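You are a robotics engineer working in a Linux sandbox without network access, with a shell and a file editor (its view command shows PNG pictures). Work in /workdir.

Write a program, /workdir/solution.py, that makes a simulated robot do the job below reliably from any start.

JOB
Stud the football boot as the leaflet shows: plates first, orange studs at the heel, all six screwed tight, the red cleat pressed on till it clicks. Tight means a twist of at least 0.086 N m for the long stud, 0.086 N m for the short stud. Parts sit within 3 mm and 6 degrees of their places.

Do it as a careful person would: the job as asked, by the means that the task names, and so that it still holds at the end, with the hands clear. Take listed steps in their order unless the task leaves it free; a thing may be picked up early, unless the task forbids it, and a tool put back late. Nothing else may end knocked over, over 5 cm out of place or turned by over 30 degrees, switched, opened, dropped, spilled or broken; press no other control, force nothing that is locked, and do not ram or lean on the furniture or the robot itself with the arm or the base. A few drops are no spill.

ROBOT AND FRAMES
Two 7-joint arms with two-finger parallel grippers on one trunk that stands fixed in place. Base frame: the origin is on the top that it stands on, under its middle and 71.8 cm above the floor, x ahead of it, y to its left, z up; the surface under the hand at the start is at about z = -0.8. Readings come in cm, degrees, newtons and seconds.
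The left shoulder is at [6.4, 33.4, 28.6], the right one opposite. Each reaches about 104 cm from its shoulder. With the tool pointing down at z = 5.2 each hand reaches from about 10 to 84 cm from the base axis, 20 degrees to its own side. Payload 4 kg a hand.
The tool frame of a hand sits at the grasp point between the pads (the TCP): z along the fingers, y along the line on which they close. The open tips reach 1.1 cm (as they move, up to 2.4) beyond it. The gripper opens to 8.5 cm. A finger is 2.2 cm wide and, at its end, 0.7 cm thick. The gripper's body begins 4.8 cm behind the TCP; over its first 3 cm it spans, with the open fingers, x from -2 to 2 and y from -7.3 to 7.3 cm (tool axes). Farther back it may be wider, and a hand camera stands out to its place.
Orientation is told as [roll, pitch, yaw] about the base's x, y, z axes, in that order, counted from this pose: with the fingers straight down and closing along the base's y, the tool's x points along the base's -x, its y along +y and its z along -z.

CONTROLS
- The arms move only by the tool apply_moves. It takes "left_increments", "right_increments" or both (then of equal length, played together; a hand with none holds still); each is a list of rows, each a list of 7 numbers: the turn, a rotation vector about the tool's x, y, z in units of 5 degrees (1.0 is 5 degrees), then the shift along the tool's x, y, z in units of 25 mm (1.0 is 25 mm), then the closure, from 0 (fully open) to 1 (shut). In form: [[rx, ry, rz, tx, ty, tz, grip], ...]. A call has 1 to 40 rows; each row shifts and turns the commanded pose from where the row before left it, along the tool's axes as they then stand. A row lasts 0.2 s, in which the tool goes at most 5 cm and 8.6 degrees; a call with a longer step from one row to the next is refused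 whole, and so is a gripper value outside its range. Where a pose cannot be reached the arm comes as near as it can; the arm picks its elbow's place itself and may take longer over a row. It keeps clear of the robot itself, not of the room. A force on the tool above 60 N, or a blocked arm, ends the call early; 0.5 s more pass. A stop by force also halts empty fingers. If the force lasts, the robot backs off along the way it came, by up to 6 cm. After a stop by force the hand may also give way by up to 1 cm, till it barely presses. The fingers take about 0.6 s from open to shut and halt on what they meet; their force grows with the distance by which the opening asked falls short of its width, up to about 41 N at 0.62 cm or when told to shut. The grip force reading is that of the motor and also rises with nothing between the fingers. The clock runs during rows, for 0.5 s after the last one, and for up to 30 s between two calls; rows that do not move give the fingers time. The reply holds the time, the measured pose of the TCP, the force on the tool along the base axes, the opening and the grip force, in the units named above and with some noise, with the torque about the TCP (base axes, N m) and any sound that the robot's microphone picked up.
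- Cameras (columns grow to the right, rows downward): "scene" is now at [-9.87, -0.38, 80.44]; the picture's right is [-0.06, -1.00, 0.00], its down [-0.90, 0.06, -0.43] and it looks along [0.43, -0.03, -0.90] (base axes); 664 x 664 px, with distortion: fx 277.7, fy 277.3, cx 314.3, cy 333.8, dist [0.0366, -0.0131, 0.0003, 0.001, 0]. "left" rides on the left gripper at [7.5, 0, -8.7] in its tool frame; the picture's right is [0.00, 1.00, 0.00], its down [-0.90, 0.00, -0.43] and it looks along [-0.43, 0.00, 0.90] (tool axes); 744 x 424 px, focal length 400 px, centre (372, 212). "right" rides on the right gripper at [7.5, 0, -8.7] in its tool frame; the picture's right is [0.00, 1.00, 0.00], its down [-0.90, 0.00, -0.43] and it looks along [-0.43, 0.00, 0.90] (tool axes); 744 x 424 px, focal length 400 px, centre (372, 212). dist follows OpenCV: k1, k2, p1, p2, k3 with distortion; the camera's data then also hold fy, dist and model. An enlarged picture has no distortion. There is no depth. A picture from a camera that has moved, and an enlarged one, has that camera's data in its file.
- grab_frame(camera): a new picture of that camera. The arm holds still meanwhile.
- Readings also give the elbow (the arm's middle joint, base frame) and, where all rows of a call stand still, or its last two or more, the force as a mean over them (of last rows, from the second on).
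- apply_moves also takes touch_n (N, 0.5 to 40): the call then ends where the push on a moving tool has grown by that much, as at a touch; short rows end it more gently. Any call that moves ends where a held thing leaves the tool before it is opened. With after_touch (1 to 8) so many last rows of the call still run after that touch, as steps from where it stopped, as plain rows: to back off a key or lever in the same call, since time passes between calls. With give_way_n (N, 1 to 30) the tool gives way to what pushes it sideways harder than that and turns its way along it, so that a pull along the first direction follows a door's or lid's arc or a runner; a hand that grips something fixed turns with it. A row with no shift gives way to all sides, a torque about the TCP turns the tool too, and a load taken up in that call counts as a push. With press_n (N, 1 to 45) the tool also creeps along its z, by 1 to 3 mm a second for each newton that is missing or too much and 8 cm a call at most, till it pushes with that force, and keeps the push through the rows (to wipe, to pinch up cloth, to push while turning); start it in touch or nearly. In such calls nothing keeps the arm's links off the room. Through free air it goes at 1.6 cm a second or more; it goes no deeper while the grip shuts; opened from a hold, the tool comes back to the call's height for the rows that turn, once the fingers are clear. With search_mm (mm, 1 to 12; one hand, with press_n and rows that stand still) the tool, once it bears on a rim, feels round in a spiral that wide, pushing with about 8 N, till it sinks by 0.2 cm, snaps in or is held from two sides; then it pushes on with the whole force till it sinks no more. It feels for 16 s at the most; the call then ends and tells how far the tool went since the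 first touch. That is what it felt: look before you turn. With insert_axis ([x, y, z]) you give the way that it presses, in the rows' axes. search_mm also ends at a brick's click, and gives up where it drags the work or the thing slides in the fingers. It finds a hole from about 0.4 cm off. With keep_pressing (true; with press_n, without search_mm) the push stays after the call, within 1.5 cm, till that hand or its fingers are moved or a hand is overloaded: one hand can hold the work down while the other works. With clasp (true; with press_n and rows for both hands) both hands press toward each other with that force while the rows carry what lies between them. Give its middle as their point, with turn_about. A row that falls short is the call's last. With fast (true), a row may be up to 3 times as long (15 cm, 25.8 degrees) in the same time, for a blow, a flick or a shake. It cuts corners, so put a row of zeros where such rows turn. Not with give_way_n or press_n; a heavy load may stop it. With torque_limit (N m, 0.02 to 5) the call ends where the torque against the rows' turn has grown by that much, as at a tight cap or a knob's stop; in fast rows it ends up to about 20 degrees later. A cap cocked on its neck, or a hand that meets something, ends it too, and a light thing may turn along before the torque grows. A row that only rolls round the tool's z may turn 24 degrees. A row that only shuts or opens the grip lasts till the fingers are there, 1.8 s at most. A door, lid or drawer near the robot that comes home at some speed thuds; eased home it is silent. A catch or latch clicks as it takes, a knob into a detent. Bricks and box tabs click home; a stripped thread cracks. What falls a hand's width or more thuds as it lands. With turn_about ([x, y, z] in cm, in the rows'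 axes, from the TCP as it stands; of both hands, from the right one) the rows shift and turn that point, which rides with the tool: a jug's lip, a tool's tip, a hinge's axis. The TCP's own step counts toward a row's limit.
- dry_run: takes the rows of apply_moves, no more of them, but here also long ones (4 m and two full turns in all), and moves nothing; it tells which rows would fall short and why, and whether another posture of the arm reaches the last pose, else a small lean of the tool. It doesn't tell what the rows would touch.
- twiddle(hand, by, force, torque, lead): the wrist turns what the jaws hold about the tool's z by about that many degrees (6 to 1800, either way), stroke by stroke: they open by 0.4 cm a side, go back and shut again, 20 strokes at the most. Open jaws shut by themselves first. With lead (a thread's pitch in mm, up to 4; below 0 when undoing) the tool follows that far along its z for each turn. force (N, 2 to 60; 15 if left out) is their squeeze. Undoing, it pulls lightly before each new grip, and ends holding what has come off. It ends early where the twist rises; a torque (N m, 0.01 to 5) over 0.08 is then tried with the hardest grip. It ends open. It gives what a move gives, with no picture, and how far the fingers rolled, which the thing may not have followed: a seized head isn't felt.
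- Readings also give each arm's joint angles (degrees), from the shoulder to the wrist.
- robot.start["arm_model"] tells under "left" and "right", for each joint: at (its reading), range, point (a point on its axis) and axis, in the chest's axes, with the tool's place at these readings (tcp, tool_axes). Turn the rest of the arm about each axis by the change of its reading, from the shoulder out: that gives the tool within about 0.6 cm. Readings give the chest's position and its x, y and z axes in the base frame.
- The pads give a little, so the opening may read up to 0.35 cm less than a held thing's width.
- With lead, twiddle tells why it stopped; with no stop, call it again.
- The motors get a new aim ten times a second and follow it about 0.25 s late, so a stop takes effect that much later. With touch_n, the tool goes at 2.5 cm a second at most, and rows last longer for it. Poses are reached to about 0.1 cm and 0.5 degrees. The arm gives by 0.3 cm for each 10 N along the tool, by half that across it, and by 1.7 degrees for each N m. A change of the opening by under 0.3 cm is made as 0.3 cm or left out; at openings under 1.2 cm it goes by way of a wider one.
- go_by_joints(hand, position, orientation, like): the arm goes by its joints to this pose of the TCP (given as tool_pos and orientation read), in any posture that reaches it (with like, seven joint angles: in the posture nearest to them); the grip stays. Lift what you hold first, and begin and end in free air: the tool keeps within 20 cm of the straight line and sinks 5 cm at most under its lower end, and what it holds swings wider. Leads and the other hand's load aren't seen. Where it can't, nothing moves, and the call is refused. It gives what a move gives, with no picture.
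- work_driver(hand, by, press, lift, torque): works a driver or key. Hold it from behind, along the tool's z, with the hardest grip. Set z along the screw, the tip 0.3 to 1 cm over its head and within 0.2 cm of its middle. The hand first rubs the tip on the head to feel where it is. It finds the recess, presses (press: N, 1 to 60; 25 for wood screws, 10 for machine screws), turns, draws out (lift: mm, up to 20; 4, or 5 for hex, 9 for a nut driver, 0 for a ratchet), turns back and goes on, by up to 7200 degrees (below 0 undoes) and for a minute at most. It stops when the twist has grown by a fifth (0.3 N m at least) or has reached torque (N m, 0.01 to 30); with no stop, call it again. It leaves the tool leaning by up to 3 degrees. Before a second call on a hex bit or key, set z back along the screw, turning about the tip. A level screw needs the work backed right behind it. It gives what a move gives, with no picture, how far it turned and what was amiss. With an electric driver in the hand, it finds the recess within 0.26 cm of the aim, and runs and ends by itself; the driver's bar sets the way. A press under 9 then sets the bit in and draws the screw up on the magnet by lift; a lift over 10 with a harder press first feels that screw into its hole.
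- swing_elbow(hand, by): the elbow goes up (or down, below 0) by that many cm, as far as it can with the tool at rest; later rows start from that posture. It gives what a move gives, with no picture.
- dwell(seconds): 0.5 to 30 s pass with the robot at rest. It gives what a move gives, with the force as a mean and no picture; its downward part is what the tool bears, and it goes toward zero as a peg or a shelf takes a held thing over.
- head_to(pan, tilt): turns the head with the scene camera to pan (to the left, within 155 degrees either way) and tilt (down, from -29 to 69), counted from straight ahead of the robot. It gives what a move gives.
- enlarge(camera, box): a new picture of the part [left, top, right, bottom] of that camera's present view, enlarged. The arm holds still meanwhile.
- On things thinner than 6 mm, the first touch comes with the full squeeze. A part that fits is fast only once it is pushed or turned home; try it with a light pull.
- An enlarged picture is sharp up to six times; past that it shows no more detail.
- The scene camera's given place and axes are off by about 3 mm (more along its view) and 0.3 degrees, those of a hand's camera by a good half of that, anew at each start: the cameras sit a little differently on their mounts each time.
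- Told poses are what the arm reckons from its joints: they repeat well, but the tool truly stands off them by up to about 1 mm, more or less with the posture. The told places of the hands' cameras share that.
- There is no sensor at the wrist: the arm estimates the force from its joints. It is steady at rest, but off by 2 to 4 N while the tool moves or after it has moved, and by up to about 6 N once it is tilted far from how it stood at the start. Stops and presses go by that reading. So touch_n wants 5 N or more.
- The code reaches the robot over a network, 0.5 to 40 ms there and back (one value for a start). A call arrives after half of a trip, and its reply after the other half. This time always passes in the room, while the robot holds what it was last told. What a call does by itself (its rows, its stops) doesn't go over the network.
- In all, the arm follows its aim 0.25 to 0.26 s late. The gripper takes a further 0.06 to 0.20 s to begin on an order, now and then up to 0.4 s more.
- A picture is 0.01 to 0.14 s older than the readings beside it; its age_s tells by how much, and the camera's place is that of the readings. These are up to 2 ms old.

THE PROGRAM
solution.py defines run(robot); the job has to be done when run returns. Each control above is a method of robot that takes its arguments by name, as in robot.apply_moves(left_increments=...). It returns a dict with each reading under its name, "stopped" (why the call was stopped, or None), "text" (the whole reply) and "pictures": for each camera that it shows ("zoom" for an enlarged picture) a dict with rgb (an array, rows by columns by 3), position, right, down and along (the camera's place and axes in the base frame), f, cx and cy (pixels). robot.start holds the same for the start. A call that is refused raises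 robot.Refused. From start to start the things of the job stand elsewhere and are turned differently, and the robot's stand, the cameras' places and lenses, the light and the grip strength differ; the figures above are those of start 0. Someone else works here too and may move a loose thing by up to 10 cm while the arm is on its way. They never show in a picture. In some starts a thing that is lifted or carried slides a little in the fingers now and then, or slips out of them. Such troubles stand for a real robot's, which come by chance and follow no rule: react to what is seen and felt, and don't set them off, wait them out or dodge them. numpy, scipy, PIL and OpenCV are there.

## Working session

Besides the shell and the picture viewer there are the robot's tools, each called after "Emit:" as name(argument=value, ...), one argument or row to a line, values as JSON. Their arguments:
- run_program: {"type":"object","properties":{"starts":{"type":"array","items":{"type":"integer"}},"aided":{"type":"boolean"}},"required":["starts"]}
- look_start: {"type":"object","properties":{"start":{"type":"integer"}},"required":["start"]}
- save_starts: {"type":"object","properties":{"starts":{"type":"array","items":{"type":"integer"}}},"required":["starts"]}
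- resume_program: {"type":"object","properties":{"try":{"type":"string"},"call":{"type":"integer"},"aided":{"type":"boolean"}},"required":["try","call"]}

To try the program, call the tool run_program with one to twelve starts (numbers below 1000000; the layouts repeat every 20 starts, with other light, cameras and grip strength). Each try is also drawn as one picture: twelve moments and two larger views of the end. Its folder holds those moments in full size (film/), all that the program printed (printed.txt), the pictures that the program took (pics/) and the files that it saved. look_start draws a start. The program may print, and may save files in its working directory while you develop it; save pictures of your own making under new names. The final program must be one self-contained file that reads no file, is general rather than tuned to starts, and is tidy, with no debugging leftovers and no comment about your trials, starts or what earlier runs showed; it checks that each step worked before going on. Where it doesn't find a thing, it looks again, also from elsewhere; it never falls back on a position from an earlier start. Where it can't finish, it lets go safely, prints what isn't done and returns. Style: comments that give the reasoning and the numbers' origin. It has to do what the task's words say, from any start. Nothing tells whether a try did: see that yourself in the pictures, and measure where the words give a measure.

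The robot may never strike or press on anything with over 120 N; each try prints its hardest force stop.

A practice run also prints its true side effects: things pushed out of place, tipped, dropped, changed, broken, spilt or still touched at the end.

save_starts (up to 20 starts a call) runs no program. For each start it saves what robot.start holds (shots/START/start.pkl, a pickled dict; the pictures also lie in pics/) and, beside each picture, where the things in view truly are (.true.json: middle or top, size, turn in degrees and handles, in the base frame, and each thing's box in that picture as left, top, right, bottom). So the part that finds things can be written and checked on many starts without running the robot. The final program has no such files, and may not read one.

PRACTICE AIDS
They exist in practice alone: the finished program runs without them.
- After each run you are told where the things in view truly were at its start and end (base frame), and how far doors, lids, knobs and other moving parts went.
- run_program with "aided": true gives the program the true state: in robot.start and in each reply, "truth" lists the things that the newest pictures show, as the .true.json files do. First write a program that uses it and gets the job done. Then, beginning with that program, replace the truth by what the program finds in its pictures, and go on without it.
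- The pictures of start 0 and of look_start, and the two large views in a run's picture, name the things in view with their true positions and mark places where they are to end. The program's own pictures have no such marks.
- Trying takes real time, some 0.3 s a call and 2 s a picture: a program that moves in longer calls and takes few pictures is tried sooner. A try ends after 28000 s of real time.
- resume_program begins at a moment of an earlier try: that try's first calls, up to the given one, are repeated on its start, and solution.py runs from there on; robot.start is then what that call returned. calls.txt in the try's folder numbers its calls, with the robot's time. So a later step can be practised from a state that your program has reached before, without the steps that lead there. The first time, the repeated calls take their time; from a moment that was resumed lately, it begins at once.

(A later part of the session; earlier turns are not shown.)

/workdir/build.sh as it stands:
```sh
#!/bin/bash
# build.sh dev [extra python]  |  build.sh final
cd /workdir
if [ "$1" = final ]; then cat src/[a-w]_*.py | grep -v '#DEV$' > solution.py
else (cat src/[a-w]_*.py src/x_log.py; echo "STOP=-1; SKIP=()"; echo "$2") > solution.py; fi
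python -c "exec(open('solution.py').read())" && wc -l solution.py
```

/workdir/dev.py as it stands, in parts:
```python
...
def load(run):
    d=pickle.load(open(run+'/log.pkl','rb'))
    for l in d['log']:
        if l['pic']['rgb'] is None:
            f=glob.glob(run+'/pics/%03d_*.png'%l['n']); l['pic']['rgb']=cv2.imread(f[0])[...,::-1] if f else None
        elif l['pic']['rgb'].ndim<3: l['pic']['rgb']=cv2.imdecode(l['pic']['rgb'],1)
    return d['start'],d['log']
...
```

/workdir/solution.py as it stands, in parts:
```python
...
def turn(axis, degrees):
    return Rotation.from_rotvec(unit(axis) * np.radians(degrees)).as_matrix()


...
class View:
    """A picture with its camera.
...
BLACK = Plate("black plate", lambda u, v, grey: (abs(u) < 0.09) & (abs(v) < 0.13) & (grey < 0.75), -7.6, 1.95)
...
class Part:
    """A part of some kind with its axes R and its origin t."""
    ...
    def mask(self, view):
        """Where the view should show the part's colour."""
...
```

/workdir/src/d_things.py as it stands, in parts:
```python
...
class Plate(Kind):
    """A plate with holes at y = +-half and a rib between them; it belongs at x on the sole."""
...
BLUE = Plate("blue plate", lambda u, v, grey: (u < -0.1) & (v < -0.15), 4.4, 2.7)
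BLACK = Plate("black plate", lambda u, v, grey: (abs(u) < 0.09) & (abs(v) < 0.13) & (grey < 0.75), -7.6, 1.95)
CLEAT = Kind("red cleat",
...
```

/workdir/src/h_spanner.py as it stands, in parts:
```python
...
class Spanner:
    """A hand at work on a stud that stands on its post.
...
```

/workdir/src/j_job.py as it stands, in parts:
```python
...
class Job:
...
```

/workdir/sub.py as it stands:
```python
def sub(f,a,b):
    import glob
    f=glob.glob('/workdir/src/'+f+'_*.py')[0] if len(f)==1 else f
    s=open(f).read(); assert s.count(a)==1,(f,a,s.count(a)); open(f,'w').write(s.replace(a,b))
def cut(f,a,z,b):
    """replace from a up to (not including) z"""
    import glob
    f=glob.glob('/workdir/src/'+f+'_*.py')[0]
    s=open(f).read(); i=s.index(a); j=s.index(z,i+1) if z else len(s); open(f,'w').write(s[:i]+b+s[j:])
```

Emit:
run_program(
  starts=[701,914,805,822,886,882,801,894,870,810,890,884],
  aided=true,
)

```text
start 701: the program ran to its end; ended at 805 s after 453 calls; force stops 0; side effects: none; picture: runs/065_start701/film.png
truly, at the start (base frame, cm): football boot middle [23.5, 3.2, 8.0], turned -85.0 degrees; black stud plate middle [26.3, 21.7, 2.5], turned -88.0 degrees; blue stud plate middle [31.1, 29.9, 2.5], turned -88.0 degrees; green stud plate middle [21.1, 29.5, 2.5], turned -88.0 degrees; long stud middle [27.6, -34.8, 0.9], turned -16.0 degrees; long stud middle [34.1, -14.6, 1.7], turned -85.0 degrees; short stud middle [23.0, -18.9, 1.5], turned -18.0 degrees; short stud middle [38.5, -31.6, 0.8], turned 170.0 degrees; short stud middle [25.4, -13.6, 1.5], turned 153.0 degrees; short stud middle [28.6, -21.1, 1.5], turned -85.0 degrees; centre cleat middle [33.5, -23.3, 1.5], turned -170.0 degrees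; football boot leaflet middle [51.6, -24.3, 13.2], turned -87.0 degrees; boot stud board middle [28.6, -21.1, 0.3], turned -85.0 degrees; sticker middle [34.0, 7.0, 0.0], turned -76.0 degrees; right insole middle [58.7, 20.3, 0.6], turned 11.0 degrees; left insole middle [58.1, 21.1, 0.2], turned 13.0 degrees
truly, at the end (base frame, cm): football boot middle [23.5, 3.2, 8.0], turned -85.0 degrees; black stud plate middle [22.8, 11.9, 15.5], turned -85.0 degrees; blue stud plate middle [23.7, 0.0, 15.5], turned -85.0 degrees; green stud plate middle [24.3, -5.6, 15.5], turned -85.0 degrees; long stud middle [24.8, 12.1, 16.8], turned -9.0 degrees; long stud middle [20.9, 11.8, 16.8], turned -109.0 degrees; short stud middle [26.3, -5.4, 16.6], turned -67.0 degrees; short stud middle [38.5, -31.6, 0.8], turned 170.0 degrees; short stud middle [25.4, -13.6, 1.5], turned 153.0 degrees; short stud middle [21.1, -0.3, 16.6], turned -106.0 degrees; centre cleat middle [23.4, 4.4, 15.8], turned 175.0 degrees; lamp head middle [62.1, 48.9, 34.3], turned to 0.1 degrees (shut 0.0, open 30.0); lamp switch middle [67.0, 51.5, 41.6], turned to 60.0 degrees (shut 0.0, open 60.0)
truly, parts that move: lamp head turns from 0 (shut) to 30 (open) degrees: 0.1 at the start, 0.1 to 0.1 on the way, 0.1 at the end; lamp switch turns from 0 (shut) to 60 (open) degrees: 60 at the start, 60 to 60 on the way, 60 at the end; right desk drawer slides from 0 (shut) to 260 (open) mm: 0 at the start, 0 to 0 on the way, 0 at the end; left desk drawer slides from 0 (shut) to 260 (open) mm: 0 at the start, 0 to 0 on the way, 0 at the end
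clock 805.1 real 1092 cpu 64

start 914: the program ran to its end; ended at 848 s after 471 calls; force stops 0; side effects: none; picture: runs/065_start914/film.png
truly, at the start (base frame, cm): football boot middle [28.2, 5.2, 7.3], turned -91.0 degrees; black stud plate middle [33.2, 23.8, 1.8], turned -88.0 degrees; blue stud plate middle [37.8, 32.0, 1.8], turned -88.0 degrees; green stud plate middle [27.8, 31.6, 1.8], turned -88.0 degrees; long stud middle [31.5, -33.2, 0.3], turned 134.0 degrees; long stud middle [37.3, -10.4, 1.1], turned 12.0 degrees; short stud middle [30.2, -20.4, 0.8], turned 120.0 degrees; short stud middle [38.8, -29.9, 0.4], turned -19.0 degrees; short stud middle [27.1, -11.6, 0.8], turned 28.0 degrees; short stud middle [33.8, -15.6, 0.8], turned -121.0 degrees; centre cleat middle [40.6, -25.6, 0.9], turned -117.0 degrees; sticker middle [39.3, 8.0, -0.7], turned -79.0 degrees; football boot leaflet middle [54.9, -15.1, 12.5], turned -90.0 degrees; right insole middle [64.8, 19.9, -0.1], turned 8.0 degrees; stud plate board middle [33.0, 27.8, 0.3], turned -88.0 degrees; left insole middle [64.3, 20.8, -0.5], turned 10.0 degrees
truly, at the end (base frame, cm): football boot middle [28.2, 5.2, 7.3], turned -91.0 degrees; black stud plate middle [28.4, 14.0, 14.8], turned -91.0 degrees; blue stud plate middle [28.1, 2.0, 14.8], turned -92.0 degrees; green stud plate middle [28.0, -3.6, 14.8], turned -92.0 degrees; long stud middle [30.3, 13.9, 16.1], turned 134.0 degrees; long stud middle [26.4, 14.0, 16.1], turned 44.0 degrees; short stud middle [30.1, -3.7, 15.9], turned 107.0 degrees; short stud middle [38.8, -29.9, 0.4], turned -19.0 degrees; short stud middle [27.1, -11.6, 0.8], turned 28.0 degrees; short stud middle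 [25.4, 2.0, 15.9], turned -155.0 degrees; centre cleat middle [28.2, 6.4, 15.1], turned 171.0 degrees; lamp head middle [69.8, 48.2, 33.6], turned to 0.1 degrees (shut 0.0, open 30.0); lamp switch middle [74.8, 50.5, 40.9], turned to 60.0 degrees (shut 0.0, open 60.0)
truly, parts that move: lamp head turns from 0 (shut) to 30 (open) degrees: 0.1 at the start, 0.1 to 0.1 on the way, 0.1 at the end; lamp switch turns from 0 (shut) to 60 (open) degrees: 60 at the start, 60 to 60 on the way, 60 at the end; left desk drawer slides from 0 (shut) to 260 (open) mm: 0 at the start, 0 to 0 on the way, 0 at the end; right desk drawer slides from 0 (shut) to 260 (open) mm: 0 at the start, 0 to 0 on the way, 0 at the end
T: short stud is no longer ;clock 847.7 real 1137 cpu 64

start 805: the program ran to its end; ended at 955 s after 522 calls; force stops 0; side effects: none; picture: runs/065_start805/film.png
truly, at the start (base frame, cm): football boot middle [29.6, 4.4, 7.5], turned -100.0 degrees; black stud plate middle [33.7, 23.1, 2.0], turned -94.0 degrees; blue stud plate middle [39.3, 30.7, 2.0], turned -94.0 degrees; green stud plate middle [29.3, 31.5, 2.0], turned -94.0 degrees; long stud middle [28.2, -27.8, 1.3], turned 171.0 degrees; long stud middle [42.7, -19.4, 0.3], turned -93.0 degrees; short stud middle [22.7, -23.9, 1.0], turned -79.0 degrees; short stud middle [37.7, -28.8, 1.0], turned 119.0 degrees; short stud middle [24.9, -14.3, 1.0], turned -94.0 degrees; short stud middle [31.6, -26.1, 1.0], turned 93.0 degrees; centre cleat middle [40.1, -23.7, 1.1], turned -36.0 degrees; football boot leaflet middle [53.2, -21.9, 12.7], turned -94.0 degrees; boot stud board middle [30.4, -20.8, -0.1], turned -94.0 degrees; sticker middle [40.2, 6.1, -0.5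], turned -85.0 degrees; stud plate board middle [34.0, 27.1, 0.5], turned -94.0 degrees
truly, at the end (base frame, cm): football boot middle [29.6, 4.4, 7.5], turned -100.0 degrees; black stud plate middle [31.1, 13.0, 15.0], turned -100.0 degrees; blue stud plate middle [29.0, 1.2, 15.0], turned -100.0 degrees; green stud plate middle [28.1, -4.3, 15.0], turned -100.0 degrees; long stud middle [29.1, 13.4, 16.3], turned 125.0 degrees; long stud middle [33.0, 12.7, 16.3], turned -35.0 degrees; short stud middle [30.2, -4.6, 16.1], turned -121.0 degrees; short stud middle [37.6, -28.8, 1.0], turned 117.0 degrees; short stud middle [25.2, -14.1, 1.0], turned -96.0 degrees; short stud middle [26.4, 1.7, 16.1], turned 80.0 degrees; centre cleat middle [29.8, 5.6, 15.3], turned -135.0 degrees
truly, parts that move: right desk drawer slides from 0 (shut) to 260 (open) mm: 0 at the start, 0 to 0 on the way, 0 at the end; lamp head turns from 0 (shut) to 30 (open) degrees: 0.1 at the start, 0.1 to 0.1 on the way, 0.1 at the end; left desk drawer slides from 0 (shut) to 260 (open) mm: 0 at the start, 0 to 0 on the way, 0 at the end
clock 955.3 real 1340 cpu 75

start 822: the program ran to its end; ended at 818 s after 453 calls; force stops 0; side effects: none; picture: runs/065_start822/film.png
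truly, at the start (base frame, cm): football boot middle [27.5, 6.1, 7.1], turned -103.0 degrees; black stud plate middle [33.0, 24.8, 1.6], turned -97.0 degrees; blue stud plate middle [38.9, 32.1, 1.6], turned -97.0 degrees; green stud plate middle [29.0, 33.3, 1.6], turned -97.0 degrees; long stud middle [19.0, -30.8, 0.0], turned -142.0 degrees; long stud middle [32.9, -12.9, 0.8], turned -61.0 degrees; short stud middle [22.8, -20.7, 0.6], turned -175.0 degrees; short stud middle [35.2, -28.4, 0.6], turned 54.0 degrees; short stud middle [24.0, -16.3, 0.6], turned -22.0 degrees; short stud middle [29.9, -20.0, 0.6], turned 40.0 degrees; centre cleat middle [33.7, -19.6, 0.6], turned -97.0 degrees; football boot leaflet middle [50.3, -21.7, 12.3], turned -99.0 degrees; sticker middle [38.7, 7.4, -1.0], turned -87.0 degrees; boot stud board middle [27.7, -18.9, -0.6], turned -97.0 degrees; yellow toothbrush middle [56.6, 25.6, -0.2], turned -10.0 degrees; stud plate board middle [33.5, 28.7, 0.0], turned -97.0 degrees
truly, at the end (base frame, cm): football boot middle [27.5, 6.1, 7.1], turned -104.0 degrees; black stud plate middle [29.6, 14.7, 14.6], turned -104.0 degrees; blue stud plate middle [26.7, 3.0, 14.6], turned -104.0 degrees; green stud plate middle [25.4, -2.4, 14.6], turned -104.0 degrees; long stud middle [31.5, 14.2, 15.9], turned -171.0 degrees; long stud middle [27.7, 15.1, 15.9], turned -75.0 degrees; short stud middle [22.8, -20.7, 0.6], turned -175.0 degrees; short stud middle [35.2, -28.4, 0.6], turned 54.0 degrees; short stud middle [27.5, -2.9, 15.6], turned -80.0 degrees; short stud middle [24.1, 3.7, 15.6], turned 5.0 degrees; centre cleat middle [27.8, 7.3, 14.8], turned -120.0 degrees
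truly, parts that move: right desk drawer slides from 0 (shut) to 260 (open) mm: 0 at the start, 0 to 0 on the way, 0 at the end; lamp head turns from 0 (shut) to 30 (open) degrees: 0.1 at the start, 0.1 to 0.1 on the way, 0.1 at the end; left desk drawer slides from 0 (shut) to 260 (open) mm: 0 at the start, 0 to 0 on the way, 0 at the end
clock 817.9 real 1137 cpu 61

start 886: the program ran to its end; ended at 966 s after 518 calls; force stops 0; side effects: none; picture: runs/065_start886/film.png
truly, at the start (base frame, cm): football boot middle [26.5, 1.2, 7.2], turned -85.0 degrees; black stud plate middle [27.0, 20.0, 1.7], turned -79.0 degrees; blue stud plate middle [30.4, 28.7, 1.7], turned -79.0 degrees; green stud plate middle [20.6, 26.9, 1.7], turned -79.0 degrees; long stud middle [31.1, -38.5, 0.2], turned 141.0 degrees; long stud middle [43.1, -18.0, 0.0], turned 85.0 degrees; short stud middle [25.5, -23.2, 0.7], turned -83.0 degrees; short stud middle [37.0, -26.0, 0.7], turned 43.0 degrees; short stud middle [29.4, -18.8, 0.7], turned -7.0 degrees; short stud middle [32.1, -24.6, 0.7], turned 77.0 degrees; centre cleat middle [37.4, -21.8, 0.8], turned -83.0 degrees; sticker middle [36.0, 5.7, -0.8], turned -74.0 degrees; football boot leaflet middle [54.5, -20.0, 12.4], turned -82.0 degrees; boot stud board middle [31.5, -22.5, -0.4], turned -83.0 degrees; right insole middle [60.3, 19.8, -0.2], turned 13.0 degrees; left insole middle [59.7, 20.6, -0.6], turned 15.0 degrees
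truly, at the end (base frame, cm): football boot middle [26.5, 1.2, 7.2], turned -85.0 degrees; black stud plate middle [25.7, 9.9, 14.7], turned -85.0 degrees; blue stud plate middle [26.7, -1.9, 14.7], turned -85.0 degrees; green stud plate middle [27.3, -7.5, 14.7], turned -85.0 degrees; long stud middle [27.6, 10.2, 16.0], turned 160.0 degrees; long stud middle [23.8, 9.8, 16.0], turned 119.0 degrees; short stud middle [25.5, -23.2, 0.7], turned -83.0 degrees; short stud middle [37.0, -26.0, 0.7], turned 43.0 degrees; short stud middle [29.5, -7.3, 15.8], turned 24.0 degrees; short stud middle [24.1, -2.2, 15.8], turned 74.0 degrees; centre cleat middle [26.4, 2.4, 15.0], turned -153.0 degrees; lamp head middle [62.8, 48.5, 33.5], turned to 0.1 degrees (shut 0.0, open 30.0); lamp switch middle [67.6, 51.2, 40.8], turned to 60.0 degrees (shut 0.0, open 60.0)
truly, parts that move: lamp head turns from 0 (shut) to 30 (open) degrees: 0.1 at the start, 0.1 to 0.1 on the way, 0.1 at the end; lamp switch turns from 0 (shut) to 60 (open) degrees: 60 at the start, 60 to 60 on the way, 60 at the end; right desk drawer slides from 0 (shut) to 260 (open) mm: 0 at the start, 0 to 0 on the way, 0 at the end; left desk drawer slides from 0 (shut) to 260 (open) mm: 0 at the start, 0 to 0 on the way, 0 at the end
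clock 965.6 real 1444 cpu 91

start 882: the program ran to its end; ended at 852 s after 474 calls; force stops 0; side effects: none; picture: runs/065_start882/film.png
truly, at the start (base frame, cm): football boot middle [27.5, 6.1, 7.1], turned -103.0 degrees; black stud plate middle [33.0, 24.8, 1.6], turned -97.0 degrees; blue stud plate middle [38.9, 32.1, 1.6], turned -97.0 degrees; green stud plate middle [29.0, 33.3, 1.6], turned -97.0 degrees; long stud middle [19.0, -30.8, 0.0], turned -142.0 degrees; long stud middle [32.9, -12.9, 0.8], turned -61.0 degrees; short stud middle [22.8, -20.7, 0.6], turned -175.0 degrees; short stud middle [35.2, -28.4, 0.6], turned 54.0 degrees; short stud middle [24.0, -16.3, 0.6], turned -22.0 degrees; short stud middle [29.9, -20.0, 0.6], turned 40.0 degrees; centre cleat middle [33.7, -19.6, 0.6], turned -97.0 degrees; football boot leaflet middle [50.3, -21.7, 12.3], turned -99.0 degrees; sticker middle [38.7, 7.4, -1.0], turned -87.0 degrees; boot stud board middle [27.7, -18.9, -0.6], turned -97.0 degrees; yellow toothbrush middle [56.6, 25.6, -0.2], turned -10.0 degrees; right insole middle [65.6, 15.4, -0.4], turned -1.0 degrees
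truly, at the end (base frame, cm): football boot middle [27.5, 6.1, 7.1], turned -104.0 degrees; black stud plate middle [29.6, 14.7, 14.6], turned -104.0 degrees; blue stud plate middle [26.7, 3.0, 14.6], turned -104.0 degrees; green stud plate middle [25.4, -2.4, 14.6], turned -104.0 degrees; long stud middle [31.5, 14.2, 15.9], turned -172.0 degrees; long stud middle [27.7, 15.1, 15.9], turned -122.0 degrees; short stud middle [22.8, -20.7, 0.6], turned -175.0 degrees; short stud middle [35.2, -28.4, 0.6], turned 54.0 degrees; short stud middle [27.5, -2.9, 15.6], turned -82.0 degrees; short stud middle [24.1, 3.7, 15.6], turned 3.0 degrees; centre cleat middle [27.8, 7.3, 14.8], turned -167.0 degrees
truly, parts that move: lamp head turns from 0 (shut) to 30 (open) degrees: 0.1 at the start, 0.1 to 0.1 on the way, 0.1 at the end; left desk drawer slides from 0 (shut) to 260 (open) mm: 0 at the start, 0 to 0 on the way, 0 at the end; right desk drawer slides from 0 (shut) to 260 (open) mm: 0 at the start, 0 to 0 on the way, 0 at the end
T: red cleat is no longer ;clock 852.2 real 1177 cpu 65

start 801: the program ran to its end; ended at 850 s after 471 calls; force stops 0; side effects: none; picture: runs/065_start801/film.png
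truly, at the start (base frame, cm): football boot middle [23.5, 3.2, 7.3], turned -85.0 degrees; black stud plate middle [26.3, 21.7, 1.8], turned -88.0 degrees; blue stud plate middle [31.1, 29.9, 1.8], turned -88.0 degrees; green stud plate middle [21.1, 29.5, 1.8], turned -88.0 degrees; long stud middle [27.6, -34.8, 0.2], turned -16.0 degrees; long stud middle [34.1, -14.6, 1.0], turned -85.0 degrees; short stud middle [23.0, -18.9, 0.8], turned -18.0 degrees; short stud middle [38.5, -31.6, 0.1], turned 170.0 degrees; short stud middle [25.4, -13.6, 0.8], turned 153.0 degrees; short stud middle [28.6, -21.1, 0.8], turned -85.0 degrees; centre cleat middle [33.5, -23.3, 0.8], turned -170.0 degrees; football boot leaflet middle [51.6, -24.3, 12.5], turned -87.0 degrees; boot stud board middle [28.6, -21.1, -0.4], turned -85.0 degrees; sticker middle [34.0, 7.0, -0.7], turned -76.0 degrees; right insole middle [58.7, 20.3, -0.1], turned 11.0 degrees; left insole middle [58.1, 21.1, -0.6], turned 13.0 degrees
truly, at the end (base frame, cm): football boot middle [23.6, 3.1, 7.3], turned -85.0 degrees; black stud plate middle [22.8, 11.8, 14.8], turned -85.0 degrees; blue stud plate middle [23.7, 0.0, 14.8], turned -85.0 degrees; green stud plate middle [24.4, -5.7, 14.8], turned -86.0 degrees; long stud middle [24.8, 12.1, 16.1], turned -17.0 degrees; long stud middle [20.9, 11.7, 16.1], turned -114.0 degrees; short stud middle [21.1, -0.3, 15.9], turned -44.0 degrees; short stud middle [38.5, -31.6, 0.1], turned 170.0 degrees; short stud middle [25.4, -13.6, 0.8], turned 153.0 degrees; short stud middle [26.4, -5.5, 15.9], turned -107.0 degrees; centre cleat middle [23.5, 4.3, 15.0], turned 171.0 degrees; lamp head middle [62.1, 48.9, 33.6], turned to 0.1 degrees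 (shut 0.0, open 30.0); lamp switch middle [67.0, 51.5, 40.9], turned to 60.0 degrees (shut 0.0, open 60.0)
truly, parts that move: lamp head turns from 0 (shut) to 30 (open) degrees: 0.1 at the start, 0.1 to 0.1 on the way, 0.1 at the end; lamp switch turns from 0 (shut) to 60 (open) degrees: 60 at the start, 60 to 60 on the way, 60 at the end; right desk drawer slides from 0 (shut) to 260 (open) mm: 0 at the start, 0 to 0 on the way, 0 at the end; left desk drawer slides from 0 (shut) to 260 (open) mm: 0 at the start, 0 to 0 on the way, 0 at the end
T: short stud is no longer ;clock 849.7 real 1190 cpu 65

start 894: the program ran to its end; ended at 813 s after 455 calls; force stops 0; side effects: none; picture: runs/065_start894/film.png
truly, at the start (base frame, cm): football boot middle [28.2, 5.2, 8.0], turned -91.0 degrees; black stud plate middle [33.2, 23.8, 2.5], turned -88.0 degrees; blue stud plate middle [37.8, 32.0, 2.5], turned -88.0 degrees; green stud plate middle [27.8, 31.6, 2.5], turned -88.0 degrees; long stud middle [31.5, -33.2, 1.0], turned 134.0 degrees; long stud middle [37.3, -10.4, 1.8], turned 12.0 degrees; short stud middle [30.2, -20.4, 1.5], turned 120.0 degrees; short stud middle [38.8, -29.9, 1.0], turned -19.0 degrees; short stud middle [27.1, -11.6, 1.5], turned 28.0 degrees; short stud middle [33.8, -15.6, 1.5], turned -121.0 degrees; centre cleat middle [40.6, -25.6, 1.6], turned -117.0 degrees; football boot leaflet middle [54.9, -15.1, 13.2], turned -90.0 degrees; sticker middle [39.3, 8.0, 0.0], turned -79.0 degrees; boot stud board middle [32.4, -19.7, 0.4], turned -88.0 degrees
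truly, at the end (base frame, cm): football boot middle [28.1, 5.2, 8.0], turned -91.0 degrees; black stud plate middle [28.3, 13.9, 15.5], turned -91.0 degrees; blue stud plate middle [28.0, 2.0, 15.5], turned -91.0 degrees; green stud plate middle [27.9, -3.5, 15.5], turned -92.0 degrees; long stud middle [30.3, 14.0, 16.8], turned 134.0 degrees; long stud middle [26.4, 14.0, 16.8], turned 22.0 degrees; short stud middle [25.4, 2.1, 16.6], turned 89.0 degrees; short stud middle [38.8, -29.9, 1.0], turned -19.0 degrees; short stud middle [27.1, -11.6, 1.5], turned 28.0 degrees; short stud middle [30.1, -3.6, 16.6], turned -158.0 degrees; centre cleat middle [28.2, 6.4, 15.8], turned -178.0 degrees; lamp head middle [69.8, 48.2, 34.3], turned to 0.1 degrees (shut 0.0, open 30.0); lamp switch middle [74.8, 50.5, 41.6], turned to 60.0 degrees (shut 0.0, open 60.0)
truly, parts that move: lamp head turns from 0 (shut) to 30 (open) degrees: 0.1 at the start, 0.1 to 0.1 on the way, 0.1 at the end; lamp switch turns from 0 (shut) to 60 (open) degrees: 60 at the start, 60 to 60 on the way, 60 at the end; left desk drawer slides from 0 (shut) to 260 (open) mm: 0 at the start, 0 to 0 on the way, 0 at the end; right desk drawer slides from 0 (shut) to 260 (open) mm: 0 at the start, 0 to 0 on the way, 0 at the end
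clock 813.3 real 1124 cpu 62

start 870: the program ran to its end; ended at 1023 s after 547 calls; force stops 0; side effects: none; picture: runs/065_start870/film.png
truly, at the start (base frame, cm): football boot middle [24.0, -3.9, 7.1], turned -86.0 degrees; black stud plate middle [25.3, 14.9, 1.6], turned -86.0 degrees; blue stud plate middle [29.8, 23.3, 1.6], turned -86.0 degrees; green stud plate middle [19.8, 22.6, 1.6], turned -86.0 degrees; long stud middle [25.2, -37.7, 0.9], turned 149.0 degrees; long stud middle [37.6, -24.4, 0.9], turned -151.0 degrees; short stud middle [22.2, -29.4, 0.6], turned -86.0 degrees; short stud middle [35.4, -33.4, 0.6], turned 153.0 degrees; short stud middle [20.9, -21.6, 0.6], turned 29.0 degrees; short stud middle [27.1, -30.2, 0.6], turned -175.0 degrees; centre cleat middle [37.1, -28.9, 0.7], turned 169.0 degrees; football boot leaflet middle [51.1, -31.6, 12.3], turned -86.0 degrees
truly, at the end (base frame, cm): football boot middle [24.0, -3.9, 7.1], turned -86.0 degrees; black stud plate middle [23.4, 4.9, 14.6], turned -86.0 degrees; blue stud plate middle [24.2, -7.0, 14.6], turned -87.0 degrees; green stud plate middle [24.5, -12.7, 14.6], turned -87.0 degrees; long stud middle [21.4, 4.7, 15.9], turned 162.0 degrees; long stud middle [25.3, 5.0, 15.9], turned 116.0 degrees; short stud middle [26.6, -12.6, 15.7], turned -109.0 degrees; short stud middle [35.4, -33.4, 0.6], turned 153.0 degrees; short stud middle [20.9, -21.6, 0.6], turned 29.0 degrees; short stud middle [21.5, -7.3, 15.7], turned -176.0 degrees; centre cleat middle [23.9, -2.7, 14.9], turned -100.0 degrees; lamp head middle [63.0, 40.3, 33.4], turned to 0.1 degrees (shut 0.0, open 30.0); lamp switch middle [68.0, 42.8, 40.7], turned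 to 60.0 degrees (shut 0.0, open 60.0)
truly, parts that move: lamp head turns from 0 (shut) to 30 (open) degrees: 0.1 at the start, 0.1 to 0.1 on the way, 0.1 at the end; lamp switch turns from 0 (shut) to 60 (open) degrees: 60 at the start, 60 to 60 on the way, 60 at the end; left desk drawer slides from 0 (shut) to 260 (open) mm: 0 at the start, 0 to 0 on the way, 0 at the end; right desk drawer slides from 0 (shut) to 260 (open) mm: 0 at the start, 0 to 0 on the way, 0 at the end
T: green  has slipped in ;T:  cannot get at green ;T: long stud has slipped in ;clock 1023.0 real 1341 cpu 95

start 810: the program ran to its end; ended at 944 s after 503 calls; force stops 0; side effects: none; picture: runs/065_start810/film.png
truly, at the start (base frame, cm): football boot middle [24.0, -3.9, 7.2], turned -86.0 degrees; black stud plate middle [25.3, 14.9, 1.7], turned -86.0 degrees; blue stud plate middle [29.8, 23.3, 1.7], turned -86.0 degrees; green stud plate middle [19.8, 22.6, 1.7], turned -86.0 degrees; long stud middle [25.2, -37.7, 1.0], turned 149.0 degrees; long stud middle [37.6, -24.4, 1.0], turned -151.0 degrees; short stud middle [22.2, -29.4, 0.7], turned -86.0 degrees; short stud middle [35.4, -33.4, 0.7], turned 153.0 degrees; short stud middle [20.9, -21.6, 0.7], turned 29.0 degrees; short stud middle [27.1, -30.2, 0.7], turned -175.0 degrees; centre cleat middle [37.1, -28.9, 0.8], turned 169.0 degrees; football boot leaflet middle [51.1, -31.6, 12.4], turned -86.0 degrees; right insole middle [59.0, 11.8, -0.2], turned 10.0 degrees; left insole middle [58.5, 12.7, -0.6], turned 12.0 degrees; insole ball middle [67.9, 13.6, -0.2], turned to -0.0 degrees (shut -50.0, open 65.0); insole ball middle [67.4, 14.4, -0.6], turned to -0.0 degrees (shut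 -50.0, open 65.0)
truly, at the end (base frame, cm): football boot middle [24.0, -3.9, 7.2], turned -86.0 degrees; black stud plate middle [23.5, 4.9, 14.7], turned -86.0 degrees; blue stud plate middle [24.2, -7.0, 14.7], turned -86.0 degrees; green stud plate middle [24.5, -12.7, 14.7], turned -86.0 degrees; long stud middle [21.5, 4.8, 16.0], turned 163.0 degrees; long stud middle [25.4, 5.0, 16.0], turned 50.0 degrees; short stud middle [26.6, -12.5, 15.8], turned -107.0 degrees; short stud middle [35.4, -33.4, 0.7], turned 153.0 degrees; short stud middle [20.9, -21.6, 0.7], turned 29.0 degrees; short stud middle [21.5, -7.3, 15.8], turned -177.0 degrees; centre cleat middle [23.9, -2.7, 15.0], turned -100.0 degrees; lamp head middle [63.0, 40.3, 33.5], turned to 0.1 degrees (shut 0.0, open 30.0); lamp switch middle [68.0, 42.8, 40.8], turned to 60.0 degrees (shut 0.0, open 60.0)
truly, parts that move: insole ball turns from -50 (shut) to 65 (open) degrees: -0 at the start, -0 to -0 on the way, -0 at the end; insole ball turns from -50 (shut) to 65 (open) degrees: -0 at the start, -0 to -0 on the way, -0 at the end; lamp head turns from 0 (shut) to 30 (open) degrees: 0.1 at the start, 0.1 to 0.1 on the way, 0.1 at the end; lamp switch turns from 0 (shut) to 60 (open) degrees: 60 at the start, 60 to 60 on the way, 60 at the end; left desk drawer slides from 0 (shut) to 260 (open) mm: 0 at the start, 0 to 0 on the way, 0 at the end; right desk drawer slides from 0 (shut) to 260 (open) mm: 0 at the start, 0 to 0 on the way, 0 at the end
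T: green  did not go on;clock 943.8 real 1274 cpu 72

start 890: the program ran to its end; ended at 815 s after 451 calls; force stops 0; side effects: none; picture: runs/065_start890/film.png
truly, at the start (base frame, cm): football boot middle [24.0, -3.9, 7.7], turned -86.0 degrees; black stud plate middle [25.3, 14.9, 2.2], turned -86.0 degrees; blue stud plate middle [29.8, 23.3, 2.2], turned -86.0 degrees; green stud plate middle [19.8, 22.6, 2.2], turned -86.0 degrees; long stud middle [25.2, -37.7, 1.5], turned 149.0 degrees; long stud middle [37.6, -24.4, 1.5], turned -151.0 degrees; short stud middle [22.2, -29.4, 1.2], turned -86.0 degrees; short stud middle [35.4, -33.4, 1.2], turned 153.0 degrees; short stud middle [20.9, -21.6, 1.2], turned 29.0 degrees; short stud middle [27.1, -30.2, 1.2], turned -175.0 degrees; centre cleat middle [37.1, -28.9, 1.3], turned 169.0 degrees; right insole middle [59.0, 11.8, 0.3], turned 10.0 degrees; left insole middle [58.5, 12.7, -0.1], turned 12.0 degrees; insole ball middle [67.9, 13.6, 0.3], turned to -0.0 degrees (shut -50.0, open 65.0); insole ball middle [67.4, 14.4, -0.1], turned to -0.0 degrees (shut -50.0, open 65.0); yellow toothbrush middle [52.4, 21.1, 0.4], turned 12.0 degrees
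truly, at the end (base frame, cm): football boot middle [24.0, -3.9, 7.7], turned -86.0 degrees; black stud plate middle [23.5, 4.9, 15.2], turned -87.0 degrees; blue stud plate middle [24.1, -7.1, 15.2], turned -86.0 degrees; green stud plate middle [24.5, -12.7, 15.2], turned -86.0 degrees; long stud middle [21.5, 4.7, 16.5], turned 167.0 degrees; long stud middle [25.4, 5.0, 16.5], turned 66.0 degrees; short stud middle [26.6, -12.6, 16.3], turned -109.0 degrees; short stud middle [35.3, -33.6, 1.2], turned 153.0 degrees; short stud middle [20.8, -21.7, 1.2], turned 29.0 degrees; short stud middle [21.5, -7.3, 16.3], turned -176.0 degrees; centre cleat middle [23.9, -2.7, 15.5], turned 83.0 degrees; lamp head middle [63.0, 40.3, 34.0], turned to 0.1 degrees (shut 0.0, open 30.0); lamp switch middle [68.0, 42.8, 41.3], turned to 60.0 degrees (shut 0.0, open 60.0)
truly, parts that move: insole ball turns from -50 (shut) to 65 (open) degrees: -0 at the start, -0 to -0 on the way, -0 at the end; insole ball turns from -50 (shut) to 65 (open) degrees: -0 at the start, -0 to -0 on the way, -0 at the end; lamp head turns from 0 (shut) to 30 (open) degrees: 0.1 at the start, 0.1 to 0.1 on the way, 0.1 at the end; lamp switch turns from 0 (shut) to 60 (open) degrees: 60 at the start, 60 to 60 on the way, 60 at the end; left desk drawer slides from 0 (shut) to 260 (open) mm: 0 at the start, 0 to 0 on the way, 0 at the end; right desk drawer slides from 0 (shut) to 260 (open) mm: 0 at the start, 0 to 0 on the way, 0 at the end
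clock 814.9 real 1120 cpu 64

start 884: the program ran to its end; ended at 797 s after 452 calls; force stops 0; side effects: none; picture: runs/065_start884/film.png
truly, at the start (base frame, cm): football boot middle [27.2, 3.8, 7.9], turned -96.0 degrees; black stud plate middle [34.1, 21.8, 2.4], turned -96.0 degrees; blue stud plate middle [40.0, 29.2, 2.4], turned -96.0 degrees; green stud plate middle [30.1, 30.3, 2.4], turned -96.0 degrees; long stud middle [25.9, -32.2, 0.9], turned 112.0 degrees; long stud middle [36.4, -15.8, 1.7], turned -13.0 degrees; short stud middle [21.9, -19.6, 1.4], turned -96.0 degrees; short stud middle [38.4, -26.1, 0.7], turned -87.0 degrees; short stud middle [22.5, -13.6, 1.4], turned -96.0 degrees; short stud middle [27.9, -20.2, 1.4], turned -96.0 degrees; centre cleat middle [37.4, -20.6, 1.5], turned 160.0 degrees; football boot leaflet middle [50.2, -23.3, 13.1], turned -96.0 degrees; boot stud board middle [27.9, -20.2, 0.3], turned -96.0 degrees; sticker middle [38.5, 6.3, -0.1], turned -87.0 degrees; stud plate board middle [34.6, 25.8, 0.9], turned -96.0 degrees; right insole middle [65.3, 14.6, 0.5], turned 0.0 degrees
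truly, at the end (base frame, cm): football boot middle [27.2, 3.8, 7.9], turned -97.0 degrees; black stud plate middle [28.3, 12.6, 15.4], turned -99.0 degrees; blue stud plate middle [26.8, 0.7, 15.4], turned -96.0 degrees; green stud plate middle [26.2, -4.9, 15.4], turned -96.0 degrees; long stud middle [30.2, 12.4, 16.7], turned 106.0 degrees; long stud middle [26.3, 12.8, 16.7], turned -74.0 degrees; short stud middle [28.3, -5.1, 16.5], turned -120.0 degrees; short stud middle [38.4, -26.1, 0.7], turned -87.0 degrees; short stud middle [22.5, -13.6, 1.4], turned -96.0 degrees; short stud middle [24.2, 1.0, 16.5], turned -125.0 degrees; centre cleat middle [27.4, 5.0, 15.7], turned 21.0 degrees
truly, parts that move: right desk drawer slides from 0 (shut) to 260 (open) mm: 0 at the start, 0 to 0 on the way, 0 at the end; lamp head turns from 0 (shut) to 30 (open) degrees: 0.1 at the start, 0.1 to 0.1 on the way, 0.1 at the end; left desk drawer slides from 0 (shut) to 260 (open) mm: 0 at the start, 0 to 0 on the way, 0 at the end
clock 797.5 real 1100 cpu 63
```

```bash
cd /workdir && cat > t73.py <<'EOF'
# margins of all vision tests in the dev runs given
import sys,glob,re,collections
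M=collections.defaultdict(list)
for run in sys.argv[1:]:
  for f in sorted(glob.glob(f'runs/{run}_start*/notes.txt')):
    st=f.split('start')[1].split('/')[0]; site='prep'
    for l in open(f):
        w=l.split(); n=w[0]; t=' '.join(w[2:]); tag=f'{st}@{n}'
        nums=[float(x) for x in re.findall(r'(?<![\w.\-])-?\d+\.\d+',re.sub(r'\[[^\]]*\]','',t))]
        if t.startswith('SITE'): site=re.sub('first |second | on .*','',t[5:])
        elif t.startswith('near'): M['near edge >.13',site].append((nums[0],tag)); M['near col >.3',site].append((nums[1],tag))
        elif t.startswith('is on'): M['ison edge >.3',site].append((nums[0],tag)); M['ison col >.25',site].append((nums[1],tag))
        elif t.startswith('in hand'): M['inhand col',site].append((nums[0],tag))
        elif t.startswith('straight'): M['straight >.55',site].append((round(nums[1]/max(nums[0],.01),2),tag))
        elif t.startswith('pin'): M['pin >.45',''].append((nums[0],tag))
        elif t.startswith('find'): M['find >.4',w[3]].append((nums[0],tag))
        elif t.startswith(site+' ['): M['meas edge >.4',site].append((nums[1],tag)); M['meas col >.2/.55',site].append((nums[2],tag))
for k in sorted(M):
    v=sorted(M[k]); print(*k,'|',' '.join('%.2f(%s)'%x for x in v[:3]),'med %.2f'%v[len(v)//2][0])
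EOF
python t73.py 065; head -9 runs/065_start810/trace.txt | cut -c1-125
```

```text
find >.4 248 | 0.75(822@8) 0.75(884@104) 0.75(884@152) med 0.91
find >.4 255 | 0.60(894@8) 0.66(886@155) 0.66(886@296) med 0.95
find >.4 272 | 0.83(914@158) 0.83(914@60) 0.83(914@9) med 0.98
find >.4 674 | 0.60(884@13) 0.63(701@13) 0.71(894@13) med 0.81
inhand col black plate | 0.62(894@179) 0.76(890@177) 0.77(870@227) med 0.84
inhand col blue plate | 0.85(870@177) 0.85(886@130) 0.87(914@131) med 0.89
inhand col green plate | 0.82(882@84) 0.84(894@80) 0.86(805@82) med 0.92
inhand col long stud | 0.57(914@290) 0.58(886@351) 0.60(810@384) med 0.75
inhand col red cleat | 0.78(870@278) 0.79(801@228) 0.80(810@279) med 0.84
inhand col short stud | 0.68(701@429) 0.70(914@400) 0.71(886@447) med 0.86
ison col >.25 black plate | 0.94(870@243) 0.94(884@190) 0.94(894@194) med 0.96
ison col >.25 blue plate | 0.92(870@193) 0.92(882@147) 0.93(701@145) med 0.93
ison col >.25 green plate | 0.90(914@97) 0.91(701@96) 0.91(805@97) med 0.91
ison col >.25 long stud | 0.39(701@349) 0.45(914@352) 0.54(805@417) med 0.69
ison col >.25 red cleat | 0.84(886@243) 0.85(882@259) 0.85(894@243) med 0.89
ison col >.25 short stud | 0.50(882@472) 0.54(805@465) 0.54(914@414) med 0.69
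ison edge >.3 black plate | 0.66(870@246) 0.67(882@198) 0.70(701@196) med 0.78
ison edge >.3 blue plate | 0.76(890@142) 0.77(870@193) 0.79(886@145) med 0.82
ison edge >.3 green plate | 0.74(805@97) 0.74(822@95) 0.76(890@93) med 0.80
ison edge >.3 long stud | 0.75(801@309) 0.75(822@300) 0.75(890@347) med 0.82
ison edge >.3 red cleat | 0.86(884@239) 0.87(801@243) 0.87(870@293) med 0.88
ison edge >.3 short stud | 0.78(882@425) 0.83(914@422) 0.84(801@422) med 0.89
meas col >.2/.55 black plate | 0.84(870@211) 0.84(890@160) 0.84(894@163) med 0.87
meas col >.2/.55 blue plate | 0.83(894@114) 0.88(914@115) 0.91(805@116) med 0.92
meas col >.2/.55 green plate | 0.87(870@109) 0.87(870@92) 0.87(890@62) med 0.88
meas col >.2/.55 long stud | 0.59(805@321) 0.63(886@271) 0.65(886@304) med 0.74
meas col >.2/.55 red cleat | 0.92(886@212) 0.93(701@212) 0.93(914@215) med 0.95
meas col >.2/.55 short stud | 0.74(801@384) 0.74(801@431) 0.78(701@367) med 0.85
meas edge >.4 black plate | 0.70(884@159) 0.75(822@160) 0.76(805@164) med 0.82
meas edge >.4 blue plate | 0.83(701@114) 0.83(870@161) 0.84(890@111) med 0.88
meas edge >.4 green plate | 0.85(884@63) 0.86(914@66) 0.87(805@66) med 0.89
meas edge >.4 long stud | 0.81(805@355) 0.81(884@268) 0.85(886@304) med 0.89
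meas edge >.4 red cleat | 0.78(884@209) 0.80(882@229) 0.82(882@214) med 0.84
meas edge >.4 short stud | 0.87(870@460) 0.89(801@384) 0.89(870@507) med 0.91
near col >.3 black plate | 0.84(894@168) 0.85(890@165) 0.87(870@216) med 0.88
near col >.3 blue plate | 0.90(884@116) 0.90(886@119) 0.90(890@116) med 0.92
near col >.3 green plate | 0.87(805@71) 0.89(822@69) 0.89(882@72) med 0.94
near col >.3 long stud | 0.63(801@324) 0.63(884@321) 0.74(801@276) med 0.86
near col >.3 red cleat | 0.00(882@219) 0.87(882@234) 0.89(801@217) med 0.92
near col >.3 short stud | 0.00(801@374) 0.00(914@374) 0.78(894@373) med 0.92
near edge >.13 black plate | 0.46(701@167) 0.52(894@168) 0.64(884@164) med 0.76
near edge >.13 blue plate | 0.38(886@119) 0.45(914@120) 0.48(822@117) med 0.77
near edge >.13 green plate | 0.35(894@69) 0.40(890@67) 0.42(701@70) med 0.74
near edge >.13 long stud | 0.59(801@324) 0.59(805@360) 0.60(886@309) med 0.82
near edge >.13 red cleat | 0.01(882@219) 0.35(882@234) 0.38(884@214) med 0.73
near edge >.13 short stud | 0.00(914@374) 0.03(801@374) 0.55(884@417) med 0.80
pin >.45  | 0.60(801@469) 0.60(894@406) 0.60(914@305) med 0.80
straight >.55 black plate | 1.01(701@186) 1.01(886@186) 1.02(801@186) med 1.08
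straight >.55 blue plate | 0.98(884@135) 0.99(810@188) 1.00(701@138) med 1.00
straight >.55 green plate | 0.99(701@89) 0.99(810@137) 1.00(801@88) med 1.01
straight >.55 long stud | 0.93(801@345) 0.97(810@346) 0.97(870@343) med 1.08
straight >.55 red cleat | 0.97(822@234) 0.98(805@238) 0.98(884@233) med 0.99
straight >.55 short stud | 0.97(890@389) 0.99(810@441) 0.99(870@485) med 1.07
1 1.2 apply l 3  [53.9,-7.08,32.98] [-0.1,0.0,0.0] F [0.6,-0.3,0.2] T 0.05 g 8.52 0.1 q [40,50,0,26,0,105,140] footb [51.1,-3
2 3.7 apply l 10  [38.16,6.04,48.0] [-0.1,-0.1,0.0] F [0.9,-0.2,0.1] T 0.08 g 8.52 0.1 q [38,17,-3,54,1,109,139] footb [24.0,
3 10.8 apply l 33  [35.68,62.73,48.03] [0.2,0.1,-134.9] F [0.6,-1.6,-0.3] T -0.01 g 8.52 0.0 q [-14,21,56,56,-18,111,16] lamp
4 12.1 apply r 4  [38.15,-49.76,48.01] [0.0,-0.1,-0.1] F [3.1,-0.5,-1.1] T -0.08 g 8.52 0.1 q [1,8,36,67,-5,106,-146] short [
5 16.8 apply r 21  [35.69,-62.68,48.01] [0.1,0.1,135.2] F [3.8,0.8,0.1] T -0.01 g 8.52 0.0 q [-32,17,22,55,-6,109,6] long  [2
6 17.9 head_ r 0  [35.69,-62.68,48.02] [0.1,0.1,135.1] F [3.9,0.8,0.2] T -0.03 g 8.52 0.0 q [-32,17,22,55,-6,109,6] long  [25
7 grab_frame scene 
8 enlarge scene 
9 enlarge scene 
```

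```bash
cd /workdir && cat > t74.py <<'EOF'
import sys,glob,os,pickle,numpy as np,cv2
import solution as S
np.set_printoptions(precision=2,suppress=True,linewidth=200,floatmode='fixed',sign=' ')
for run in sys.argv[1:]:
    run=os.path.basename(run)
    d=pickle.load(open(f'runs/{run}/log.pkl','rb'))['log']; st=pickle.load(open(f'runs/{run}/states.pkl','rb'))
    s=pickle.loads(st[min(st)]); H=dict(zip(('right','left'),s['hands'])); H['scene']=s['scene']
    first=[i for i,l in enumerate(d) if l['tag']=='measure black plate'][0]
    out=[]
    for l in d[first-1:first+3]:
        pic=dict(l['pic']); pic['rgb']=cv2.imdecode(pic['rgb'],1); v=S.View(pic,H[l['cam']]['mount'],H[l['cam']]['white'])
        t=[t for t in d[first]['truth'] if t['name'].startswith('black')][0]
        p=S.Part(S.BLACK,S.turn(S.UP,t['yaw']),np.array(t['centre'])-[0,0,S.BLACK.height/2])
        m=cv2.erode(p.mask(v),np.ones((9,9)))>0
        r,g,b=np.log(v.smooth*(v.white.mean()/v.white)+8)[m].T
        out.append(np.array([np.median(r-g),np.median(g-b),np.percentile(v.smooth.mean(2)[m],60)/v.white.mean()]))
    print(run[-3:],*out,np.round(H['left']['white']).astype(int))
EOF
python t74.py runs/065_start* runs/054_start*
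```

```text
701 [-0.02 -0.03  0.57] [-0.02 -0.04  0.45] [-0.01 -0.02  0.62] [-0.02 -0.03  0.44] [ 235  251  253]
801 [-0.05 -0.05  0.52] [-0.04 -0.04  0.37] [-0.00 -0.01  0.63] [-0.02 -0.03  0.43] [ 155  172  177]
805 [ 0.01 -0.01  0.62] [-0.00 -0.01  0.47] [ 0.00 -0.00  0.59] [ 0.00 -0.01  0.36] [ 217  225  220]
810 [-0.05 -0.05  0.45] [-0.02 -0.03  0.32] [ 0.01  0.00  0.44] [-0.00 -0.03  0.29] [ 182  180  170]
822 [-0.01 -0.01  0.63] [-0.01 -0.00  0.44] [-0.00 -0.00  0.57] [-0.00 -0.01  0.36] [ 227  230  225]
870 [ 0.01  0.00  0.51] [-0.02 -0.02  0.38] [ 0.01  0.01  0.53] [-0.03 -0.03  0.45] [ 155  146  132]
882 [-0.02 -0.02  0.55] [-0.01  0.01  0.43] [-0.00  0.01  0.61] [-0.00 -0.00  0.29] [ 216  204  189]
884 [-0.02 -0.03  0.59] [-0.00 -0.01  0.50] [ 0.00 -0.01  0.62] [ 0.00 -0.02  0.32] [ 184  177  169]
886 [-0.00 -0.03  0.55] [-0.01 -0.03  0.46] [-0.00 -0.02  0.62] [-0.01 -0.03  0.42] [ 201  198  187]
890 [ 0.01  0.03  0.44] [-0.01 -0.00  0.34] [-0.02 -0.04  0.48] [ 0.01 -0.01  0.30] [ 151  151  145]
894 [-0.01 -0.02  0.63] [ 0.00 -0.00  0.45] [-0.00 -0.01  0.67] [ 0.02 -0.01  0.34] [ 217  179  155]
914 [-0.02 -0.02  0.63] [-0.00 -0.00  0.44] [ 0.00  0.01  0.61] [-0.00 -0.01  0.32] [ 233  231  222]
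602 [ 0.00  0.02  0.56] [-0.02 -0.04  0.43] [-0.02 -0.04  0.53] [-0.00 -0.03  0.30] [ 168  170  170]
603 [-0.02 -0.02  0.48] [-0.02 -0.02  0.37] [-0.00 -0.00  0.54] [-0.01 -0.01  0.44] [ 176  179  171]
604 [-0.01 -0.04  0.56] [ 0.00 -0.02  0.44] [ 0.00 -0.02  0.60] [ 0.01 -0.03  0.29] [ 170  162  157]
606 [-0.01 -0.02  0.52] [-0.02 -0.02  0.39] [-0.01 -0.02  0.62] [-0.02 -0.02  0.44] [ 181  185  181]
609 [-0.02 -0.03  0.56] [-0.02 -0.02  0.41] [-0.00 -0.01  0.64] [-0.01 -0.02  0.33] [ 174  174  167]
610 [-0.00  0.00  0.43] [-0.01 -0.01  0.34] [-0.01 -0.02  0.47] [ 0.00 -0.02  0.26] [ 170  171  168]
613 [-0.01 -0.03  0.48] [-0.01 -0.03  0.37] [ 0.00 -0.02  0.58] [-0.01 -0.03  0.34] [ 178  180  175]
614 [ 0.00 -0.02  0.58] [-0.01 -0.02  0.39] [-0.01 -0.02  0.50] [-0.00 -0.03  0.31] [ 211  210  204]
615 [-0.02 -0.02  0.54] [-0.01 -0.03  0.35] [-0.00 -0.03  0.59] [-0.01 -0.03  0.39] [ 187  184  176]
616 [-0.01 -0.03  0.56] [-0.01 -0.03  0.48] [ 0.01 -0.01  0.45] [ 0.01 -0.02  0.31] [ 186  181  173]
618 [-0.01 -0.03  0.55] [-0.01 -0.02  0.36] [-0.01 -0.01  0.58] [-0.01 -0.02  0.42] [ 196  192  187]
619 [-0.01 -0.01  0.54] [-0.02 -0.03  0.43] [-0.01 -0.03  0.61] [-0.02 -0.03  0.42] [ 177  184  186]
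```

```bash
cd /workdir && python - <<'EOF'
from sub import *
sub('d','(grey < 0.75)','(grey < 0.82)')
sub('d','BLACK = Plate(','# In the lamp\'s glare, black shows up to two thirds as bright as the white sole.\nBLACK = Plate(')
EOF
cat > short.txt <<'EOF'
Spanner.tighten=lambda s:None
_cs=Job.check_seat
Job.check_seat=lambda J,h,s: _cs(J,h,s) if not s.plate else None
SKIP=(7,8)
_cf=Job.confirm
Job.confirm=lambda J,h,s: None if s.fast else _cf(J,h,s)
EOF
./build.sh dev "$(cat short.txt)"
```

```text
2347 solution.py
```

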